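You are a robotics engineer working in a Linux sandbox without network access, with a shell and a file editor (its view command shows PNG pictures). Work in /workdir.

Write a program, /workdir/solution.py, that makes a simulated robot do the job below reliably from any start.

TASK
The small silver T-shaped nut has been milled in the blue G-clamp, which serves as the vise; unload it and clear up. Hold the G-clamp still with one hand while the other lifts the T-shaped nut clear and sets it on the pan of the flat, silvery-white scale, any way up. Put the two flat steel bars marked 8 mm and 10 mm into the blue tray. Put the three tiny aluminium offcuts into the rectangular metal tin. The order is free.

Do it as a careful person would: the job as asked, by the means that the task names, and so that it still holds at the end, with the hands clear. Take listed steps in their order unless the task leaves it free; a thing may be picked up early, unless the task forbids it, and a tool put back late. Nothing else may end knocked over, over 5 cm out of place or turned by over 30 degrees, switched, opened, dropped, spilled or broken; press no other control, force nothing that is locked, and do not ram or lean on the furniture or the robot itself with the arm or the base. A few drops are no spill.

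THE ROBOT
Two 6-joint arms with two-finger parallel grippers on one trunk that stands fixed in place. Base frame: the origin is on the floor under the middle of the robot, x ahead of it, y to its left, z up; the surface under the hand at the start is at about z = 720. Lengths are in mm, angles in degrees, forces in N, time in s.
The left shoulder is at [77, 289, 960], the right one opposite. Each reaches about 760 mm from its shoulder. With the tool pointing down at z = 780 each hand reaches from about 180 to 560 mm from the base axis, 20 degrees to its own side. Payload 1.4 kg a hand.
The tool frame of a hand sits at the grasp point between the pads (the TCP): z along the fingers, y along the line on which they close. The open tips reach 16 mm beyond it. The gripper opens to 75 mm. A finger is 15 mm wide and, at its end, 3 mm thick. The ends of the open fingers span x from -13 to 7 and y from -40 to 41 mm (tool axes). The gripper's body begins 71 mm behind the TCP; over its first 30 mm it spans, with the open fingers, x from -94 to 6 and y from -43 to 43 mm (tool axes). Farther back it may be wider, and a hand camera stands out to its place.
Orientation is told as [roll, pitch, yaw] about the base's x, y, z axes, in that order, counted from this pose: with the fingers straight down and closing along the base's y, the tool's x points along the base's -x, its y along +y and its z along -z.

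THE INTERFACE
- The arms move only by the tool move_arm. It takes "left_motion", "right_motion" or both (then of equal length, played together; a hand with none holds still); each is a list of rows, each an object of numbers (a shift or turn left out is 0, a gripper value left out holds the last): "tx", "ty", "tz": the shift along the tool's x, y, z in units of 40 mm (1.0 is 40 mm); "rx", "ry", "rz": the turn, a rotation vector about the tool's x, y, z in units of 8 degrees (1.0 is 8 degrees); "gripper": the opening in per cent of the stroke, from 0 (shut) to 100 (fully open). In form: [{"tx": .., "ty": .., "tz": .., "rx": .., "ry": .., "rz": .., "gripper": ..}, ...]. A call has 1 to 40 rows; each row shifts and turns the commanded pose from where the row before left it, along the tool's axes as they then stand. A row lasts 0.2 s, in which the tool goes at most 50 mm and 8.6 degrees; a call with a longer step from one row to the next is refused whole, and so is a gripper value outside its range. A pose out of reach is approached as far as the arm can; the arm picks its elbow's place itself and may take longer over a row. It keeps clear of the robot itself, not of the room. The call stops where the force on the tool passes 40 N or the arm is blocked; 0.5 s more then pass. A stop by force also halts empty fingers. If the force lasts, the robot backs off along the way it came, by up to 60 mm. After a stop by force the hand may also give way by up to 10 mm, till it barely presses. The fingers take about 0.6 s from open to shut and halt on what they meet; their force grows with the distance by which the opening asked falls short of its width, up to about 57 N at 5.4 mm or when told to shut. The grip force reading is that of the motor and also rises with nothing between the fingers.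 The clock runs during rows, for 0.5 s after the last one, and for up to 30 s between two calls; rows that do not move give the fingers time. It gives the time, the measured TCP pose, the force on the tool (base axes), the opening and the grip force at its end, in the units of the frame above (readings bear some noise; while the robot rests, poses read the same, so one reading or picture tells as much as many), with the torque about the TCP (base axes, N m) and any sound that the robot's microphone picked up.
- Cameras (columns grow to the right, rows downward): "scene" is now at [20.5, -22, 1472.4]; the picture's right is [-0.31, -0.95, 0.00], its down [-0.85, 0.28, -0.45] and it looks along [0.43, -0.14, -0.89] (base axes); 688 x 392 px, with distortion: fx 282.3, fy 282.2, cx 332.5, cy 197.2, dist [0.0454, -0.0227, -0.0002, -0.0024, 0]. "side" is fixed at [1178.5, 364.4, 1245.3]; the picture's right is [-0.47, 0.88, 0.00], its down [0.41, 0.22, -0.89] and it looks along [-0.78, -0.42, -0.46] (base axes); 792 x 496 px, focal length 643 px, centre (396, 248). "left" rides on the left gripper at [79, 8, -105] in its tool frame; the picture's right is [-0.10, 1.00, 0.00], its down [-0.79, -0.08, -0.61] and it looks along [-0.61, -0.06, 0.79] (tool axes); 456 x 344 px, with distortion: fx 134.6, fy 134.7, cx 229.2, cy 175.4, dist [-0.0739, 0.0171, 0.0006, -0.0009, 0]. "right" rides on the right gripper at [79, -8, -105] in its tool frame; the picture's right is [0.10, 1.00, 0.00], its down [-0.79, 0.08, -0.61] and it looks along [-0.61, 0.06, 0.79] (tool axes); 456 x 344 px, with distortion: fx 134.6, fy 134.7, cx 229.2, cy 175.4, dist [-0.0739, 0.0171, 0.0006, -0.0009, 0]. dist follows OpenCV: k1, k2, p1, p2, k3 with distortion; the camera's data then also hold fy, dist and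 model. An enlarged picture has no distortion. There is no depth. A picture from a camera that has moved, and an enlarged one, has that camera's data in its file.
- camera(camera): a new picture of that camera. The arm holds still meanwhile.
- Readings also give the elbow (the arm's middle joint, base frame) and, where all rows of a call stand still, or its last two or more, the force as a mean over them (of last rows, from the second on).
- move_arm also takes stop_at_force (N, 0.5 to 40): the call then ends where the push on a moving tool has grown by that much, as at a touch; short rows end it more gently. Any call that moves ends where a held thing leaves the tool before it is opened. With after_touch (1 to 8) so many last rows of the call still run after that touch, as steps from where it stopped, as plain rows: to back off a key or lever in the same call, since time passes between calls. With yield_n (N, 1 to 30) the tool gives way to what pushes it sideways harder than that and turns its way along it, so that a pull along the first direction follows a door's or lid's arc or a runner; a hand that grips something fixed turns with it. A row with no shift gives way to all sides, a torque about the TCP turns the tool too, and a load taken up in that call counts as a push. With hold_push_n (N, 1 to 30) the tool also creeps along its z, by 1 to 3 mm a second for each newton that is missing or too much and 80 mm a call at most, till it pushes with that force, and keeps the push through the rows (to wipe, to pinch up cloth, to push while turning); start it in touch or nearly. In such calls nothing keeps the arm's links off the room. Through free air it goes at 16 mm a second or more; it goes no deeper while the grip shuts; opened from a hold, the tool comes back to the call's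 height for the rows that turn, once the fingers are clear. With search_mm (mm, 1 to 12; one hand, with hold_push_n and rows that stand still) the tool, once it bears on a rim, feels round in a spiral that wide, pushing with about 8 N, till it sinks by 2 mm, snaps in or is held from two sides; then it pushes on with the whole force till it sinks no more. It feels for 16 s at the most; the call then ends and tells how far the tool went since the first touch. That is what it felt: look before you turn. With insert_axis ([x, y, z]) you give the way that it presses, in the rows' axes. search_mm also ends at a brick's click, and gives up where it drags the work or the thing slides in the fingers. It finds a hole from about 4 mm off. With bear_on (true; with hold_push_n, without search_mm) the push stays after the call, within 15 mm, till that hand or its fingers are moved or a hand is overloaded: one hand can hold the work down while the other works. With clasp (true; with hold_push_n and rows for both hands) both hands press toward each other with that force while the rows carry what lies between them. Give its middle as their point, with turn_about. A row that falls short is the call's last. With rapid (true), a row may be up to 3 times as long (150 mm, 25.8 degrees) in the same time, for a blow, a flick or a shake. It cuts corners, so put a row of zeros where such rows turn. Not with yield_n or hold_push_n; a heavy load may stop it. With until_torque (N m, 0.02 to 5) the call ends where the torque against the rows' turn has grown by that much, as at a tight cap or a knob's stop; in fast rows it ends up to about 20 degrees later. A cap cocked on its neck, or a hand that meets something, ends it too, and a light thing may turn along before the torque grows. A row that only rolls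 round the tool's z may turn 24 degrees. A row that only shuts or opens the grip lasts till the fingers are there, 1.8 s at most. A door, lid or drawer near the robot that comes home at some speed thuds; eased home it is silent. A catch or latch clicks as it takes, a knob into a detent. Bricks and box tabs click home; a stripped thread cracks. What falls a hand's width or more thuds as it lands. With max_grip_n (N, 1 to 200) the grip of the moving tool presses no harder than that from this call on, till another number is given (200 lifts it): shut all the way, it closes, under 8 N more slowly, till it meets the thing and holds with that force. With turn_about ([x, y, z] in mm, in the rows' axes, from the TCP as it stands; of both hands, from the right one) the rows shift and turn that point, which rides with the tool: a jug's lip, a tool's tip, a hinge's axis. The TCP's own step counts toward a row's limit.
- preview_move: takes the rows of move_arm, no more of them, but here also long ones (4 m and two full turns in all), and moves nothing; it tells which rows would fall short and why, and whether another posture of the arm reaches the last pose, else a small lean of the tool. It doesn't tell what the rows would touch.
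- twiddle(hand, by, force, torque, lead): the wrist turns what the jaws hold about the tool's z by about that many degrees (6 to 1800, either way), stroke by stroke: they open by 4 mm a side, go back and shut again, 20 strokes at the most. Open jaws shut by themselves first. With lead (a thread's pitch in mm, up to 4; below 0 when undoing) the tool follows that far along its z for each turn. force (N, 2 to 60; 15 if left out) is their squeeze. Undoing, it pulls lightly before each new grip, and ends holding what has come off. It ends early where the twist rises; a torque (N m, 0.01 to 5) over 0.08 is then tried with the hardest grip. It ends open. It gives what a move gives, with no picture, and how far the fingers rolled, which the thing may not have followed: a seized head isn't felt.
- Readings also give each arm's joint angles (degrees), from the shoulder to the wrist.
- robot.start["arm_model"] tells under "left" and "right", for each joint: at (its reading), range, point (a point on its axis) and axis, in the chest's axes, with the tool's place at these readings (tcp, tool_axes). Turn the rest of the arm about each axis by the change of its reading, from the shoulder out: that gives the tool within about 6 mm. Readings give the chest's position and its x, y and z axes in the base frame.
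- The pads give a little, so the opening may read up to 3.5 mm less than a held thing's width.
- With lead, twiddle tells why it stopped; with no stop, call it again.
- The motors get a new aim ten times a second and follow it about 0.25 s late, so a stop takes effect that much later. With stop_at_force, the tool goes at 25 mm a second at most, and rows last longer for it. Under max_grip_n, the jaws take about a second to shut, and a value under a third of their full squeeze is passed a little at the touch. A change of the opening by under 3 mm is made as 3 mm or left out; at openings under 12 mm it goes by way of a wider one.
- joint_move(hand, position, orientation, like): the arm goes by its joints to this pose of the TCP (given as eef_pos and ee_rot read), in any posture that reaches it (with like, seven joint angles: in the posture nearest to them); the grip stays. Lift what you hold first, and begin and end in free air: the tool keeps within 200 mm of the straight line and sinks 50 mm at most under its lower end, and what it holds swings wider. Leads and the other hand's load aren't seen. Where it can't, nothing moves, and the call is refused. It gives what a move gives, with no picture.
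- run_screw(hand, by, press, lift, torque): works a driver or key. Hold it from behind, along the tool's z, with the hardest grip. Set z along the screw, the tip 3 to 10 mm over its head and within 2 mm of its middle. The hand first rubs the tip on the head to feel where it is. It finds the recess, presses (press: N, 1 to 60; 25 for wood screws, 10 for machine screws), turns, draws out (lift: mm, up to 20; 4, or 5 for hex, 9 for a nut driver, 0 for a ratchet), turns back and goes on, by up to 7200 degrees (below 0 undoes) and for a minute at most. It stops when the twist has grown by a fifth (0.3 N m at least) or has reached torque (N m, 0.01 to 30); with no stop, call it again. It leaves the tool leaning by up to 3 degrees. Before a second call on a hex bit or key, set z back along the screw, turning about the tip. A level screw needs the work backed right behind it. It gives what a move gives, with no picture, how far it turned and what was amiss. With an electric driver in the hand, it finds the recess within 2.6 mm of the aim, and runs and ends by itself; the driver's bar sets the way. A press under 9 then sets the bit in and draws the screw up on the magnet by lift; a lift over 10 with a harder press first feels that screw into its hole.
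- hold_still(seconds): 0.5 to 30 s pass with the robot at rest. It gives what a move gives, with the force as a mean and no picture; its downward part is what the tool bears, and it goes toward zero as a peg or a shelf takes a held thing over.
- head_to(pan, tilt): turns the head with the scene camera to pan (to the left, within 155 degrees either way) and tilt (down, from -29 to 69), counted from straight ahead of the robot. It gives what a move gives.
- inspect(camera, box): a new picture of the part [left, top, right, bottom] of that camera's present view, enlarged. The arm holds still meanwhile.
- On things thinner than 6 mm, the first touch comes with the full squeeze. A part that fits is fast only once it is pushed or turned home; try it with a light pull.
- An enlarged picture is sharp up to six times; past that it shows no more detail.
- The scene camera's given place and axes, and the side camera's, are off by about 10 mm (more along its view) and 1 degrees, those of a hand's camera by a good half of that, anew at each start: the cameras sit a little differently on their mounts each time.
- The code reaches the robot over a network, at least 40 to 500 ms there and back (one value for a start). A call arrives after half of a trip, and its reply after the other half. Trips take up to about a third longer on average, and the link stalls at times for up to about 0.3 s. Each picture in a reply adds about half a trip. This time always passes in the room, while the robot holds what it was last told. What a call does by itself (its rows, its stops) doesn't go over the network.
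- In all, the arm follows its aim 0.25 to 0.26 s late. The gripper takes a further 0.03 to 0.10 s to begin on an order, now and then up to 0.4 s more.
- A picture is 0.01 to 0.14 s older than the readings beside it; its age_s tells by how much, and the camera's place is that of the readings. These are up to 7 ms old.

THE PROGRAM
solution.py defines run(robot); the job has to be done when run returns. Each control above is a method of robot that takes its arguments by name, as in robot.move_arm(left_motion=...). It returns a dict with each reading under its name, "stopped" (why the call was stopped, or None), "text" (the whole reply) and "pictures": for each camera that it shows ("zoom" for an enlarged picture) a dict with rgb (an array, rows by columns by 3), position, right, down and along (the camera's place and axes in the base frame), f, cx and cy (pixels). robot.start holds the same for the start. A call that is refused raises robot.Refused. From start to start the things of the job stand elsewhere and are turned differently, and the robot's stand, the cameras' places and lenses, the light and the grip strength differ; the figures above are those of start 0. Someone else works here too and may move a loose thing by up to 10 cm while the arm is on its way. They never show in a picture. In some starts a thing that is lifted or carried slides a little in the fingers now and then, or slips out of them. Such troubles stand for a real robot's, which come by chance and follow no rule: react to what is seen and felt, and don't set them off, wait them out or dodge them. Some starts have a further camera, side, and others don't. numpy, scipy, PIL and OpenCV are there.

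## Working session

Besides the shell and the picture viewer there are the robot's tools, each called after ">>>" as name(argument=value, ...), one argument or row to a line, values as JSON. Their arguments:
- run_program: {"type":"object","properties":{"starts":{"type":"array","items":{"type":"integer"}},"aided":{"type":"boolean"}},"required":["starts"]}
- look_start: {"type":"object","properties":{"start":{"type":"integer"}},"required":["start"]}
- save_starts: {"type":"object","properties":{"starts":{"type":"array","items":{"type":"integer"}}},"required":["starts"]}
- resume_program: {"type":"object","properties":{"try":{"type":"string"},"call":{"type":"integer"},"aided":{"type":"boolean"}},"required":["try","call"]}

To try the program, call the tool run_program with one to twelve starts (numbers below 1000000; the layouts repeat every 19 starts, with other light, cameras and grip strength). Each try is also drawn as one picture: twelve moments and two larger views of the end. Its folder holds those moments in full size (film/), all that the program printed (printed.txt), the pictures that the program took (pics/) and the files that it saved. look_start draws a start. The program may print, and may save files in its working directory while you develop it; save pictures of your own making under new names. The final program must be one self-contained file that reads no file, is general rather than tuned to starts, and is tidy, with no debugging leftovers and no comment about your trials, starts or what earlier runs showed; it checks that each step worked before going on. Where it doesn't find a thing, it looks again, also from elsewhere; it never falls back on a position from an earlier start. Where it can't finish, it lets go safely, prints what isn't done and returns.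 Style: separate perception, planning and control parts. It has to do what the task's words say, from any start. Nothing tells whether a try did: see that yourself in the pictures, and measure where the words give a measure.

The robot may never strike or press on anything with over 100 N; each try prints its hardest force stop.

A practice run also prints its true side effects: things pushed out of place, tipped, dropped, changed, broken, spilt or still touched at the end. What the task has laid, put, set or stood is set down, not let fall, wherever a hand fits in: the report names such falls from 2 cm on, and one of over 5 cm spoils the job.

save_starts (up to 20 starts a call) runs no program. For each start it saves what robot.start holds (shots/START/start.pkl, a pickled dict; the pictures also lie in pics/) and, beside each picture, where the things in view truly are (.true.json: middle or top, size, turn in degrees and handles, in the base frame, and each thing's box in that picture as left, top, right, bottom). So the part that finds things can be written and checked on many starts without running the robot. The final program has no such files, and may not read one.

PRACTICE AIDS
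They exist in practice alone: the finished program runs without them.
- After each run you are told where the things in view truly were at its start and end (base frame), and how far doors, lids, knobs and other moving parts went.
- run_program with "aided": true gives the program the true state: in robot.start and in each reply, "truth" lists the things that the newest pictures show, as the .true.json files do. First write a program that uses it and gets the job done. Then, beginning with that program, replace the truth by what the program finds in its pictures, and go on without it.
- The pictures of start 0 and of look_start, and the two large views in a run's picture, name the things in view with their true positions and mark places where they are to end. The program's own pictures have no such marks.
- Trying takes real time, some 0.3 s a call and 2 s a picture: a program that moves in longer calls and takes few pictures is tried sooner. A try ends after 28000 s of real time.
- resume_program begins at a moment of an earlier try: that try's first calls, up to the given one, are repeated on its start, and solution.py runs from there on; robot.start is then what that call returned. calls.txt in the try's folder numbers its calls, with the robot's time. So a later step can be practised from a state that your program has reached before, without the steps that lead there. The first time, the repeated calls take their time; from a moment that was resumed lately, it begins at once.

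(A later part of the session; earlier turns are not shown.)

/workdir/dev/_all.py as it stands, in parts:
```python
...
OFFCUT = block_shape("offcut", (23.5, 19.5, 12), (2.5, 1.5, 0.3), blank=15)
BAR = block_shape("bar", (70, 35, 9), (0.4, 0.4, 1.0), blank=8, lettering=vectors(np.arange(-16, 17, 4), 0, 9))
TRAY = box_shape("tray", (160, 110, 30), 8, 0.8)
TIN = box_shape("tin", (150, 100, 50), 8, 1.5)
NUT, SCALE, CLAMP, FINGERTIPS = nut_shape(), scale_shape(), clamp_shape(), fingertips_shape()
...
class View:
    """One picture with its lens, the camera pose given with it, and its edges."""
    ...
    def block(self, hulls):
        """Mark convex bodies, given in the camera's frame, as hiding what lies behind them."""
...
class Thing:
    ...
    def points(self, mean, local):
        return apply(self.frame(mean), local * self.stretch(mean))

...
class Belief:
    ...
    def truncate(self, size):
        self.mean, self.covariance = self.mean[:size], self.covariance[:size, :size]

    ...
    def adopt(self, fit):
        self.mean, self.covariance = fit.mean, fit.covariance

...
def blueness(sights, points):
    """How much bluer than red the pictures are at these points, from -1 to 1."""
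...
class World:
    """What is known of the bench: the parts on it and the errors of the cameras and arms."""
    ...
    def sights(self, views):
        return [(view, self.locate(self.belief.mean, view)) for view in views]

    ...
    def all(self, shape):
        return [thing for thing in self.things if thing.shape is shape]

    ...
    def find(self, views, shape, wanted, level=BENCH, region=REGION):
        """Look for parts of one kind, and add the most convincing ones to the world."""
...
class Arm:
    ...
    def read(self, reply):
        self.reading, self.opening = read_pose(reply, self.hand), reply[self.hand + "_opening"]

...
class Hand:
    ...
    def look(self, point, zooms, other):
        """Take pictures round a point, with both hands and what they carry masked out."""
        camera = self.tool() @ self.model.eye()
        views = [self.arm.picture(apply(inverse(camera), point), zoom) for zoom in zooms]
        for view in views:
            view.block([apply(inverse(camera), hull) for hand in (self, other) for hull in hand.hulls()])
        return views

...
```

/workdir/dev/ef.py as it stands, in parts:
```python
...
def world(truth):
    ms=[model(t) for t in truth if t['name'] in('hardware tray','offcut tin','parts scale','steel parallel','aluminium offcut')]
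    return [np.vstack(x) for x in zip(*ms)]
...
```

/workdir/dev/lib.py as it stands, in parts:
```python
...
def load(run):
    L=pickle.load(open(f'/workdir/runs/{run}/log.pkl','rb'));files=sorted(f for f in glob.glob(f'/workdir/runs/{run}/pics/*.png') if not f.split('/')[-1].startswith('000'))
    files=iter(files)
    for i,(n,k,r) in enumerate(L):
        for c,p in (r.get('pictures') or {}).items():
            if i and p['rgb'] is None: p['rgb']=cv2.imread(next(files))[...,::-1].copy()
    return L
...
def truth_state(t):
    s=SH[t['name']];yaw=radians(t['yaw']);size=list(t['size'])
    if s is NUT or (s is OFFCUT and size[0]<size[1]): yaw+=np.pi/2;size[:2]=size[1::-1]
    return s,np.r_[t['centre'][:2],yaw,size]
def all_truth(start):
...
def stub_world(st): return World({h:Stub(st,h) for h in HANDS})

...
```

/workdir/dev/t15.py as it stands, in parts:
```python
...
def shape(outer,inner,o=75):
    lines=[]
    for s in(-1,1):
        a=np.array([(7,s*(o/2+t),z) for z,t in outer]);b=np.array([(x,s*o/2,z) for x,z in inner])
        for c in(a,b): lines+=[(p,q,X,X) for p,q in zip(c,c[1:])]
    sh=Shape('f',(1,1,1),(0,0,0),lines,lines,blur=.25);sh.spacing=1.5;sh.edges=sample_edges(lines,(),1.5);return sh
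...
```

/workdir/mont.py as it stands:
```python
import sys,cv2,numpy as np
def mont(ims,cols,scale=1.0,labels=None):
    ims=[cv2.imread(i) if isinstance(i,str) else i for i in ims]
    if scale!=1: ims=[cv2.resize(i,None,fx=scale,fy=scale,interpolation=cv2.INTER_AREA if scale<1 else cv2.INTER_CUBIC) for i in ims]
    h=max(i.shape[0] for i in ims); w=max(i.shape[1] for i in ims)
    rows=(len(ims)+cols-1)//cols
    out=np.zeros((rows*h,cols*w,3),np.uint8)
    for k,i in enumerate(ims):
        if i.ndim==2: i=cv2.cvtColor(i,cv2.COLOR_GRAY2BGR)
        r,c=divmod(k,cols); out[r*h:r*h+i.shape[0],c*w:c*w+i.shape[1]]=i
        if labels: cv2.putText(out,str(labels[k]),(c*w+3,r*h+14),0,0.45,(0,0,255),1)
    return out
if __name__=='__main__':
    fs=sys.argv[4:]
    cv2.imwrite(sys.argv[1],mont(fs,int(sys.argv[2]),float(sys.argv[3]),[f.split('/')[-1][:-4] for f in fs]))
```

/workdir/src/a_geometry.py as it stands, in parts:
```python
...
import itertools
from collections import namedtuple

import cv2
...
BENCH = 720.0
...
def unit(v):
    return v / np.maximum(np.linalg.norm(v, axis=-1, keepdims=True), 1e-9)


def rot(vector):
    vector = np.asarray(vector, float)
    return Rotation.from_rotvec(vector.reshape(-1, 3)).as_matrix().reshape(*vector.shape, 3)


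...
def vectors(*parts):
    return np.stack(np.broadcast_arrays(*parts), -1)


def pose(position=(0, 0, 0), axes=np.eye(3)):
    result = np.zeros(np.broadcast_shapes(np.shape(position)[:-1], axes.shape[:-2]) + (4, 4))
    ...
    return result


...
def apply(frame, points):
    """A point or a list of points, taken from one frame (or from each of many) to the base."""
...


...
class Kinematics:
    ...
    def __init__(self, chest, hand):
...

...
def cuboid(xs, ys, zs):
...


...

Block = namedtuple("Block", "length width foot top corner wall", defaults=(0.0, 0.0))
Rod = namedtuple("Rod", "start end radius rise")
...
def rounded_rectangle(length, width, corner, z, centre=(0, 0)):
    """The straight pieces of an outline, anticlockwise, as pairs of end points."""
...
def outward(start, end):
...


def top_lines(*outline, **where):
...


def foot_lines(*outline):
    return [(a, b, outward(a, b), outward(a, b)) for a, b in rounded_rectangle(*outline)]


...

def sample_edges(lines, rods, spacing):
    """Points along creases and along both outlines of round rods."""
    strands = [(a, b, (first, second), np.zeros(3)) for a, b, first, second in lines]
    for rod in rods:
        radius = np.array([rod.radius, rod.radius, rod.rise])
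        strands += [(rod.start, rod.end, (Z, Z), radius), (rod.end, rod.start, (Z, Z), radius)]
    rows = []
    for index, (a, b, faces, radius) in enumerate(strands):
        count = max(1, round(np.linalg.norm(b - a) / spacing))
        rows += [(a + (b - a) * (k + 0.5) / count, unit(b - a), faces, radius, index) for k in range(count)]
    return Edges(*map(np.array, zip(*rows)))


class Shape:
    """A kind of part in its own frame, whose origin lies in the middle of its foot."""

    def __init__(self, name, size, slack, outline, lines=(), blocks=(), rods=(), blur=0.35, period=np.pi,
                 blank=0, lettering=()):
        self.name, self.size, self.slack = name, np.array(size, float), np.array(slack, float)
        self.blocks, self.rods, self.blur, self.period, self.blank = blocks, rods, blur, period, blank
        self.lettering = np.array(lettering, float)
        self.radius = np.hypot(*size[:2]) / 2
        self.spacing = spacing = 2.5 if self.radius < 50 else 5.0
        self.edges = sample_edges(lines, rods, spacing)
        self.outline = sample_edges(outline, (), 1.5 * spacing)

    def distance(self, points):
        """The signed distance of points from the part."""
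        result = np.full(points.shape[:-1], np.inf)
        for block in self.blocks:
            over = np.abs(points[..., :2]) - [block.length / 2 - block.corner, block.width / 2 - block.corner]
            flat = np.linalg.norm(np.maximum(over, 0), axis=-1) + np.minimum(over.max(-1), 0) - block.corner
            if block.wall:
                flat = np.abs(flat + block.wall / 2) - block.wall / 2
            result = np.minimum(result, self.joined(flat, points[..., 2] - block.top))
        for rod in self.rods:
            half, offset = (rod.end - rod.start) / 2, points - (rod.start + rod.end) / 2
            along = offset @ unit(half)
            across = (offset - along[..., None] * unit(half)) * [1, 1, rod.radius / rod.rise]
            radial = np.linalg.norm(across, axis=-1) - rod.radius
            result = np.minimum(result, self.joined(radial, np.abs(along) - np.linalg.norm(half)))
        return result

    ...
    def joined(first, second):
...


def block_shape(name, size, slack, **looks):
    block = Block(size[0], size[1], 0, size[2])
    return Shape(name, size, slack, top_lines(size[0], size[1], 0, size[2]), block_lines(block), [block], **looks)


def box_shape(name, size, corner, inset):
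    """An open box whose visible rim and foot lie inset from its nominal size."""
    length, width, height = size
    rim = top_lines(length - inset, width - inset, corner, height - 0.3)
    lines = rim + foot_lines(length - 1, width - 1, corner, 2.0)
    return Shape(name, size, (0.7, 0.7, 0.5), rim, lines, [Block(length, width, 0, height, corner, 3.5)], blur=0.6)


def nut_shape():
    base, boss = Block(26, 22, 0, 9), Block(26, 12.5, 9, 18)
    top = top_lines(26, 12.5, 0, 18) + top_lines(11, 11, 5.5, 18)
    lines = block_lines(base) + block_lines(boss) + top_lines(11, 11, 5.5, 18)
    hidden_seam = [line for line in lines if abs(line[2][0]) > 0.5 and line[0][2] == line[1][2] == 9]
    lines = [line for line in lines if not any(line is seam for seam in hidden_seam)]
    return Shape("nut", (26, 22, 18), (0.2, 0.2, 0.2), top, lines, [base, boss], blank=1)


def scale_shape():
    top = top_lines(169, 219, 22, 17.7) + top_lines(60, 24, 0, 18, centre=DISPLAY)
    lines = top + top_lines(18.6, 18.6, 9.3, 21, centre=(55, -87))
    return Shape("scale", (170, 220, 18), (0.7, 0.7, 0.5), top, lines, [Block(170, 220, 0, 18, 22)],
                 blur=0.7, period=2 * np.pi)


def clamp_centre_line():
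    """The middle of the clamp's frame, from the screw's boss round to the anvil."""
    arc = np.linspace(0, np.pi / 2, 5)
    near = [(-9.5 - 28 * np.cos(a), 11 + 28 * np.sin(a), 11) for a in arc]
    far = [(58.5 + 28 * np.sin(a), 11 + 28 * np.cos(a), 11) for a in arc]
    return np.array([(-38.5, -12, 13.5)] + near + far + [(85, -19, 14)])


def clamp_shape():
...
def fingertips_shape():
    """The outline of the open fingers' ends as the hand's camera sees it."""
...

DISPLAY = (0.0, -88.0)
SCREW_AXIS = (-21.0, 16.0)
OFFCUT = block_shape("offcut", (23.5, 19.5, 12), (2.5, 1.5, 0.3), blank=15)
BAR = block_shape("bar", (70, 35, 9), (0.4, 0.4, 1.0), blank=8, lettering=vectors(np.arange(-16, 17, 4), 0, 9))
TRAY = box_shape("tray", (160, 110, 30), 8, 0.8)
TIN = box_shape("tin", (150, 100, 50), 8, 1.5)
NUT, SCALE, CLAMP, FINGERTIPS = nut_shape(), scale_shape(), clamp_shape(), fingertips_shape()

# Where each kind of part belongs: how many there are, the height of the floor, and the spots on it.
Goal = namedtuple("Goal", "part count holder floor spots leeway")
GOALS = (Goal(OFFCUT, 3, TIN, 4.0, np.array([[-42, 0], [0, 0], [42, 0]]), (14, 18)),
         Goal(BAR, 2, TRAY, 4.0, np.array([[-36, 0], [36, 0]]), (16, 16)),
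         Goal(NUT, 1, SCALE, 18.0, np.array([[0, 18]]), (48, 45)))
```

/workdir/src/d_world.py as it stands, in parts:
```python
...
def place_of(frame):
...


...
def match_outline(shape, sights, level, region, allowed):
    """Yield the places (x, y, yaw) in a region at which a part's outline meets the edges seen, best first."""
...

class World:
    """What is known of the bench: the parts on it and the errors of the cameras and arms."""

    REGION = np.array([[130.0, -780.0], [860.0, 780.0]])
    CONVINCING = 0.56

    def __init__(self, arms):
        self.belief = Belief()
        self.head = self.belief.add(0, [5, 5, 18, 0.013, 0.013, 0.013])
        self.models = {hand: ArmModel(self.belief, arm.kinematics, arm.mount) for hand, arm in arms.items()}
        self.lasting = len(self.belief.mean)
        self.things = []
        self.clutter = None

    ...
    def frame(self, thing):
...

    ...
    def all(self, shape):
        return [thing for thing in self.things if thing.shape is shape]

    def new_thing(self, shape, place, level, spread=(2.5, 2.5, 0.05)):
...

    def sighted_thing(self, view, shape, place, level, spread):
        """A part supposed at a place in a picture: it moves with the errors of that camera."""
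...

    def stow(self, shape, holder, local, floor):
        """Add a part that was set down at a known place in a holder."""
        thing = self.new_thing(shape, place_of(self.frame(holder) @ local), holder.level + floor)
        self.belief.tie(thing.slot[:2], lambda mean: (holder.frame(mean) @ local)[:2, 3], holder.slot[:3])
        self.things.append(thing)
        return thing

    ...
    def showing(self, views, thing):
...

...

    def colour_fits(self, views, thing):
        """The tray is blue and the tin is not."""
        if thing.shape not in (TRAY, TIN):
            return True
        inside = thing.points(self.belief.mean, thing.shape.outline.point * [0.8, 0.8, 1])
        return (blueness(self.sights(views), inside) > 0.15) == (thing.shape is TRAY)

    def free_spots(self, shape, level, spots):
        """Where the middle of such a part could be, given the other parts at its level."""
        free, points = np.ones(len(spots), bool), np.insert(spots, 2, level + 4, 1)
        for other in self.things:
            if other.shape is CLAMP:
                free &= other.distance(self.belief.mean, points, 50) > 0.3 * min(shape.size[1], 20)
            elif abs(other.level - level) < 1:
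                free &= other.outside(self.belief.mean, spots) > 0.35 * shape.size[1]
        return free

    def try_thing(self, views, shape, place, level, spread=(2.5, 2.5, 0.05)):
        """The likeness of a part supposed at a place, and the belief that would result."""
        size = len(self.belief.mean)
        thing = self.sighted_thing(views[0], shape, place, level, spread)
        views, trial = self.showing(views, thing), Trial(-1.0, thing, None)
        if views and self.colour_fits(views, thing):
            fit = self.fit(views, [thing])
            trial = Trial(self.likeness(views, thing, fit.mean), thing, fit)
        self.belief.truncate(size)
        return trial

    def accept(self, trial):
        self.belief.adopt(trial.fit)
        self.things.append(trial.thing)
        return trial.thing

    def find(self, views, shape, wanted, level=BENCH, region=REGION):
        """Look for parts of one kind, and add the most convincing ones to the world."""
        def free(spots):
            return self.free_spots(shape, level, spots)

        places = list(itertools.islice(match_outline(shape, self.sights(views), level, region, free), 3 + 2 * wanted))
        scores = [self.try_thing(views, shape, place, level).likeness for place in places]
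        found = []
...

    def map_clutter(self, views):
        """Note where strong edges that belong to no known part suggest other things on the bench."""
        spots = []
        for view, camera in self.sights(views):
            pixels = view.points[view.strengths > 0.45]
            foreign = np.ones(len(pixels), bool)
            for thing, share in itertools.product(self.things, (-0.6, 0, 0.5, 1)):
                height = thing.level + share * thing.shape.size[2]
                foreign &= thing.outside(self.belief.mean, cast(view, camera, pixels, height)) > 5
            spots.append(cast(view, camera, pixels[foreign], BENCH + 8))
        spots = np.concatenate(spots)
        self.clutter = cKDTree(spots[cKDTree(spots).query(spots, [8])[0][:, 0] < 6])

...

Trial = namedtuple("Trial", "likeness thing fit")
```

```bash
cd /workdir; cat > dev/t33.py <<'E'
from lib import *
# first survey of each run: likeness of true and of false candidates, colours
old=World.try_thing
def tt(s,views,shape,place,*a,**k):
    t=old(s,views,shape,place,*a,**k);LOG.append((t.likeness,place));return t
World.try_thing=tt
for d in sys.argv[1:]:
    L=load(d);W=stub_world(L[0][2]);n0=int(d.split('start')[1]);TT=[truth_state(t) for t in all_truth(n0)]
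    vs=[]
    for n,k,r in L[1:]:
        if n=='inspect' and k.get('camera')=='scene': vs.append(View(r['pictures']['zoom'],'scene'))
        elif vs: break
    line=d[4:]
    for sh,want in((SCALE,1),(TRAY,1),(CLAMP,1),(TIN,1),(NUT,1),(BAR,2),(OFFCUT,3)):
        LOG=[];f=W.find(vs,sh,want);C=LOG[:3+2*want];ts=[m[:2] for s,m in TT if s is sh]
        good=[max([a for a,p in C if np.linalg.norm(p[:2]-t)<(45 if sh.radius>50 else 30)]+[0]) for t in ts]
        bad=max([(a,tuple(p[:2].astype(int).tolist())) for a,p in C if min(np.linalg.norm(p[:2]-t) for t in ts)>30]+[(0,0)])
        line+=' %s%s %d/%d%s'%(sh.name[:2],'' if len(f)==want else '!!',100*min(good),100*bad[0],bad[1] if bad[0]>.45 else '')
    S=W.sights(vs)
    for sh in (TRAY,TIN):
        for t in W.all(sh): line+=' [%.2f %.2f]'%tuple(blueness(S,t.points(W.belief.mean,t.shape.outline.point*k)) for k in ([.8,.8,1],[1.5,1.6,0]))
    print(line,flush=True)
E
cd runs; A=$(ls -d 008* 015* 016*); cd ..; echo $A | tr ' ' '\n' | xargs -P2 -n4 python3 dev/t33.py
```

```text
start19 sc 91/91(485, -412) tr 86/30 cl 90/32 ti 80/25 nu 83/31 ba 86/28 of 75/46(841, -240) [0.36 -0.02] [-0.04 -0.03]
start23 sc 90/90(472, -472) tr 83/33 cl 86/29 ti 96/42 nu 75/35 ba 86/35 of 75/44 [0.42 0.01] [-0.02 0.00]
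start20 sc 89/42 tr 91/31 cl 93/28 ti 93/37 nu 84/47(551, 11) ba 79/56(715, 588) of 88/29 [0.33 -0.03] [-0.08 -0.04]
start24 sc 80/80(487, -460) tr 87/38 cl 92/33 ti 92/26 nu 81/37 ba 77/18 of 77/41 [0.40 -0.01] [-0.03 -0.00]
start21 sc 94/49(580, -767) tr 92/39 cl 92/25 ti 90/33 nu 80/33 ba 84/23 of 89/34 [0.37 -0.04] [-0.07 -0.04]
start25 sc 0/83(505, -537) tr 96/0 cl 88/32 ti 81/44 nu 73/20 ba 81/31 of 89/28 [0.33 -0.02] [-0.04 -0.01]
start22 sc 89/39 tr 89/18 cl 82/82(577, -95) ti 88/34 nu 84/49(615, 66) ba 103/52(394, -715) of 84/30 [0.33 -0.04] [-0.08 -0.04]
start26 sc 89/35 tr 75/0 cl 84/34 ti 85/36 nu 81/34 ba 87/29 of 77/29 [0.19 -0.09] [-0.16 -0.11]
start27 sc 90/37 tr 94/28 cl 93/37 ti 95/37 nu 77/32 ba 100/29 of 72/38 [0.31 -0.01] [-0.06 -0.01]
start1 sc 95/46(487, -200) tr 91/38 cl 89/39 ti 94/36 nu 85/45(557, 19) ba 80/35 of 86/30 [0.37 -0.04] [-0.07 -0.05]
start28 sc 87/48(690, -772) tr 92/0 cl 91/91(582, 45) ti 96/27 nu 84/40 ba 76/30 of!! 0/29 [0.33 -0.03] [-0.07 -0.05]
start2 sc 88/41 tr 85/0 cl 84/84(530, -145) ti 90/90(470, 277) nu 83/36 ba 81/39 of 0/94(725, 32) [0.40 -0.00] [-0.03 -0.01]
start29 sc 91/57(302, 242) tr 88/0 cl 90/35 ti 93/34 nu 82/31 ba 92/34 of 78/56(739, -324) [0.25 -0.08] [-0.10 -0.07]
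start3 sc 90/37 tr 84/0 cl 88/27 ti 82/35 nu 81/50(595, 60) ba 93/37 of 87/40 [0.38 -0.03] [-0.08 -0.03]
start31 sc 96/44 tr 92/41 cl 86/31 ti 95/54(812, -277) nu 81/7 ba 102/0 of 89/11 [0.35 -0.02] [-0.06 -0.02]
start4 sc 93/44 tr 83/30 cl 81/32 ti 94/30 nu 81/43 ba 87/47(392, -715) of 73/34 [0.27 -0.10] [-0.14 -0.11]
start5 sc 89/39 tr 84/25 cl 88/31 ti 88/48(332, 82) nu 80/43 ba 80/29 of 83/38 [0.41 0.01] [-0.01 0.01]
start10 sc 89/32 tr 94/0 cl 86/31 ti 94/42 nu 75/27 ba 88/26 of 79/50(743, -348) [0.36 0.03] [0.02 0.03]
start6 sc 93/31 tr 96/0 cl 80/30 ti 83/43 nu 71/27 ba 83/42 of 79/32 [0.38 0.04] [-0.01 0.04]
start7 sc 87/87(460, -420) tr 86/0 cl 91/30 ti 89/63(492, 277) nu 87/31 ba 81/33 of 70/39 [0.26 -0.03] [-0.07 -0.05]
start1003 sc 93/41 tr 87/0 cl 93/42 ti 86/30 nu 74/14 ba 104/40 of 87/32 [0.24 -0.04] [-0.08 -0.06]
start8 sc 91/37 tr 83/0 cl 90/32 ti 97/35 nu 78/35 ba 75/40 of 73/45(819, 206) [0.27 -0.02] [-0.07 -0.02]
start101 sc 85/37 tr 94/0 cl 84/29 ti 86/31 nu 72/29 ba 83/38 of 68/39 [0.26 -0.07] [-0.13 -0.05]
start12 sc 94/38 tr 86/0 cl 84/41 ti 74/53(805, -277) nu 71/2 ba 107/0 of 78/32 [0.21 -0.12] [-0.16 -0.11]
start11 sc 92/38 tr 82/0 cl 91/37 ti 87/40 nu 82/23 ba 64/53(533, 334) of 63/34 [0.15 -0.06] [-0.15 -0.07]
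start13 sc 84/36 tr 84/39 cl 90/27 ti 95/50(450, 110) nu 82/36 ba 71/36 of 83/33 [0.37 -0.02] [-0.03 -0.02]
start16 sc 90/38 tr 91/0 cl 82/34 ti 96/57(500, 227) nu 80/35 ba 74/57(591, 309) of 73/42 [0.36 -0.06] [-0.08 -0.07]
start14 sc 91/39 tr 97/0 cl 82/45(500, 387) ti 92/57(500, 372) nu 77/27 ba 86/51(707, 570) of 78/35 [0.23 -0.04] [-0.07 -0.06]
start17 sc 83/37 tr 80/63(327, -287) cl 92/25 ti 91/33 nu 87/27 ba 85/33 of 78/30 [0.29 -0.03] [-0.09 -0.04]
start18 sc 82/40 tr 88/18 cl 90/32 ti 83/30 nu 84/29 ba 90/40 of 90/39 [0.26 -0.02] [-0.05 -0.02]
start15 sc 88/40 tr 87/0 cl 93/44 ti 91/42 nu 72/39 ba 107/34 of 90/34 [0.37 0.04] [0.01 0.03]
start9 sc 87/87(480, -322) tr 85/85(425, -117) cl 92/37 ti 96/44 nu 78/48(468, 236) ba 83/34 of 89/32 [0.41 0.01] [-0.02 -0.00]
```

```bash
cd /workdir; grep -h "out of reach" runs/01[456]*/dbg.txt | wc -l; python3 - <<'E'
p='src/a_geometry.py';s=open(p).read()
def rep(a,b):
    global s
    assert s.count(a)==1,(s.count(a),a)
    s=s.replace(a,b)
i=s.index('def foot_lines');j=s.index('def sample_edges')
s=s[:i]+'''def prism_lines(length, profile):
    """The creases of a prism along x with an anticlockwise (y, z) profile, each with its faces' normals."""
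    corners, back = np.insert(np.array(profile, float), 0, length / 2, 1), length * X
    ahead = np.roll(corners, -1, 0)
    faces = unit(np.cross(ahead - corners, X))
    lines = []
    for a, b, face, before in zip(corners, ahead, faces, np.roll(faces, 1, 0)):
        lines += [(a, b, face, X), (a - back, b - back, face, -X), (a, a - back, face, before)]
    return lines


'''+s[j:]
rep('''    def __init__(self, name, size, slack, outline, lines=(), blocks=(), rods=(), blur=0.35, period=np.pi,
                 blank=0, lettering=()):
        self.name, self.size, self.slack = name, np.array(size, float), np.array(slack, float)
        self.blocks, self.rods, self.blur, self.period, self.blank = blocks, rods, blur, period, blank
        self.lettering = np.array(lettering, float)
''','''    def __init__(self, name, size, slack, outline, lines=(), blocks=(), rods=(), rest=pose(), floor=None,
                 blur=0.35, period=np.pi, blank=0, lettering=()):
        self.name, self.size, self.slack = name, np.array(size, float), np.array(slack, float)
        self.blocks, self.rods, self.rest, self.floor = blocks, rods, rest, floor
        self.blur, self.period, self.blank, self.lettering = blur, period, blank, np.array(lettering, float)
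''')
rep('''        result = np.full(points.shape[:-1], np.inf)
        for block''','''        points, result = apply(inverse(self.rest), points), np.full(points.shape[:-1], np.inf)
        for block''')
rep('''            result = np.minimum(result, self.joined(flat, points[..., 2] - block.top))
''','''            result = np.minimum(result, self.joined(flat, np.abs(points[..., 2] - block.height / 2) - block.height / 2))
''')
rep('''Block = namedtuple("Block", "length width foot top corner wall", defaults=(0.0, 0.0))''','''Block = namedtuple("Block", "length width height corner wall", defaults=(0.0, 0.0))''')
i=s.index('def block_shape');j=s.index('def clamp_centre_line')
s=s[:i]+'''def block_shape(name, size, slack, **looks):
    length, width, height = size
    lines = prism_lines(length, [(-width / 2, 0), (width / 2, 0), (width / 2, height), (-width / 2, height)])
    return Shape(name, size, slack, top_lines(length, width, 0, height), lines, [Block(*size)], **looks)


def box_shape(name, size, corner, inset):
    """An open box whose visible rim and foot lie inset from its nominal size."""
    length, width, height = size
    rim = top_lines(length - inset, width - inset, corner, height - 0.3)
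    foot = [(a, b, outward(a, b), outward(a, b)) for a, b in rounded_rectangle(length - 1, width - 1, corner, 2.0)]
    return Shape(name, size, (0.7, 0.7, 0.5), rim, rim + foot, [Block(*size, corner, 3.5)], floor=4.0, blur=0.6)


def nut_shape(turn):
    """The nut, come to rest after a turn from upright."""
    half = [(11, 0), (11, 9), (6.25, 9), (6.25, 18)]
    lines = prism_lines(26, half + [(-y, z) for y, z in half[::-1]]) + top_lines(11, 11, 5.5, 18)
    lines += [(a, b, -Z, -Z) for a, b in rounded_rectangle(11, 11, 5.5, 0)]
    corners = np.array([line[0] for line in lines]) @ turn.T
    low, size = corners.min(0), np.ptp(corners, axis=0)
    rest = pose(-low - size * [0.5, 0.5, 0], turn)
    lines = [(apply(rest, a), apply(rest, b), turn @ first, turn @ second) for a, b, first, second in lines]
    top = [line for line in lines if min(line[0][2], line[1][2]) > size[2] - 8 and abs(unit(line[1] - line[0])[2]) < 0.7]
    return Shape("nut", size, (0.2, 0.2, 0.2), top, lines, [Block(26, 22, 9), Block(26, 12.5, 18)], rest=rest,
                 period=np.pi if abs(turn[2, 2]) > 0.99 else 2 * np.pi, blank=1)


def scale_shape():
    top = top_lines(169, 219, 22, 17.7) + top_lines(60, 24, 0, 18, centre=(0, -88))
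    lines = top + top_lines(18.6, 18.6, 9.3, 21, centre=(55, -87))
    return Shape("scale", (170, 220, 18), (0.7, 0.7, 0.5), top, lines, [Block(170, 220, 18, 22)], floor=18.0,
                 blur=0.7, period=2 * np.pi)


'''+s[j:]
i=s.index('DISPLAY = ')
s=s[:i]+'''SCREW_AXIS = (-21.0, 16.0)
TRAY = box_shape("tray", (160, 110, 30), 8, 0.8)
TIN = box_shape("tin", (150, 100, 50), 8, 1.5)
SCALE, CLAMP, FINGERTIPS = scale_shape(), clamp_shape(), fingertips_shape()

# Each small part in every way in which it can come to rest, the usual one first.
OFFCUT = (block_shape("offcut", (23.5, 19.5, 12), (2.5, 1.5, 0.3), blank=15),
          block_shape("offcut", (21.5, 12, 21.5), (3, 0.3, 3), blank=15))
BAR = (block_shape("bar", (70, 35, 9), (0.4, 0.4, 1.0), blank=8, lettering=vectors(np.arange(-16, 17, 4), 0, 9)),)
NUT = tuple(map(nut_shape, rot(radians([0 * X, -90 * X, -118 * X, 180 * X, 90 * Y]))))

# Where each kind of part belongs: the spots in its holder, and how far it may be set off them.
Goal = namedtuple("Goal", "shapes count holder spots leeway")
GOALS = (Goal(OFFCUT, 3, TIN, ((-42, 0), (0, 0), (42, 0)), (14, 18)),
         Goal(BAR, 2, TRAY, ((-36, 0), (36, 0)), (16, 16)),
         Goal(NUT, 1, SCALE, ((0, 18),), (48, 45)))
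'''
open(p,'w').write(s)

p='src/d_world.py';s=open(p).read()
rep('''    REGION = np.array([[130.0, -780.0], [860.0, 780.0]])
    CONVINCING = 0.56
''','''    REGION = np.array([[130.0, -780.0], [860.0, 780.0]])
''')
rep('''        return [thing for thing in self.things if thing.shape is shape]
''','''        return [thing for thing in self.things if thing.shape.name == shape.name]

    def holders(self):
        return [thing for thing in self.things if thing.shape.floor]

    def lies_in(self, thing, holder):
        return thing.level > BENCH and holder.outside(self.belief.mean, self.frame(thing)[:3, 3]) < 0
''')
rep('''    def stow(self, shape, holder, local, floor):
        """Add a part that was set down at a known place in a holder."""
        thing = self.new_thing(shape, place_of(self.frame(holder) @ local), holder.level + floor)
''','''    def stow(self, shape, holder, local):
        """Add a part that lies at a known place in a holder."""
        thing = self.new_thing(shape, place_of(self.frame(holder) @ local), BENCH + holder.shape.floor)
''')
i=s.index('    def colour_fits');j=s.index('    def map_clutter')
s=s[:i]+'''    def colour_fits(self, views, thing):
        """The tray is bluer than the bench round it, and the tin is not."""
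        if thing.shape not in (TRAY, TIN):
            return True
        inside, outside = (blueness(self.sights(views), thing.points(self.belief.mean, thing.shape.outline.point * scale))
                           for scale in ([0.8, 0.8, 1], [1.5, 1.6, 0]))
        return (inside - outside > 0.11) == (thing.shape is TRAY)

    def free_spots(self, shape, level, spots):
        """Where the middle of such a part could be at a level, given the other parts."""
        free, held = np.ones(len(spots), bool), np.full(len(spots), level == BENCH)
        margin = 0.35 * shape.size[:2].min()
        for other in self.things:
            if other.shape is CLAMP:
                free &= other.distance(self.belief.mean, np.insert(spots, 2, level + 4, 1), 50) > min(margin, 6)
            elif other.shape.floor and BENCH + other.shape.floor == level:
                held |= other.outside(self.belief.mean, spots) < 0
            elif other.level == level:
                free &= other.outside(self.belief.mean, spots) > margin
        return free & held

    def try_thing(self, views, shape, place, level, spread=(2.5, 2.5, 0.05)):
        """The likeness of a part supposed at a place, and the belief that would result."""
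        size = len(self.belief.mean)
        thing = self.sighted_thing(views[0], shape, place, level, spread)
        views, trial = self.showing(views, thing), Trial(-1.0, place, thing, None)
        if views and self.colour_fits(views, thing):
            fit = self.fit(views, [thing])
            trial = Trial(self.likeness(views, thing, fit.mean), place, thing, fit)
        self.belief.truncate(size)
        return trial

    def candidates(self, views, shapes, region, levels=(BENCH,), count=4):
        """Trials of a part at the likeliest places in a region, best first."""
        trials = []
        for shape, level in itertools.product(shapes, levels):
            if self.free_spots(shape, level, cuboid(*np.linspace(*region, 15).T, [0])[:, :2]).any():
                places = match_outline(shape, self.sights(views), level, region, partial(self.free_spots, shape, level))
                trials += [self.try_thing(views, shape, place, level) for place in itertools.islice(places, count)]
        return sorted(trials, key=lambda trial: -trial.likeness)

    def admit(self, views, candidates, wanted, least):
        """Add the best candidates to the world, as far as they are convincing."""
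        found = []
        for likeness, place, thing, _ in candidates:
            if len(found) < wanted and likeness > least - 0.1 and self.free_spots(thing.shape, thing.level, place[None, :2]):
                trial = self.try_thing(views, thing.shape, place, thing.level)
                if trial.likeness > least:
                    self.belief.adopt(trial.fit)
                    self.things.append(trial.thing)
                    found.append(trial.thing)
        return found

    def find_near(self, views, shapes, point, reach, least):
        """Look round a point for one part, on the bench and in the holders, and add it to the world."""
        levels = {BENCH} | {BENCH + holder.shape.floor for holder in self.holders() if shapes[0].radius < 50}
        candidates = self.candidates(views, shapes, point[:2] + [[-reach], [reach]], sorted(levels))
        return next(iter(self.admit(views, candidates, 1, least)), None)

    def shows_elsewhere(self, views, thing):
        """Whether the pictures show a part some way off the place where it is believed to be."""
        middle = self.frame(thing)[:2, 3]
        self.things.remove(thing)
        candidates = self.candidates(views, [thing.shape], middle + [[-120], [120]], [thing.level], 2)
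        self.things.append(thing)
        return any(trial.likeness > SURE and np.linalg.norm(trial.place[:2] - middle) > 12 for trial in candidates)

'''+s[j:]
rep('''Trial = namedtuple("Trial", "likeness thing fit")
''','')
s=s.rstrip()+'\n'
rep('''class World:
''','''Trial = namedtuple("Trial", "likeness place thing fit")

# How like a part something must look to be taken for it from afar and from close by, and to be worth a closer look.
SURE, LIKELY, FAINT = 0.65, 0.55, 0.33


class World:
''')
open(p,'w').write(s)
p='src/a_geometry.py';s=open(p).read()
rep("from collections import namedtuple\n","from collections import Counter, namedtuple\nfrom functools import partial\n")
open(p,'w').write(s)
E
```

```text
6
```

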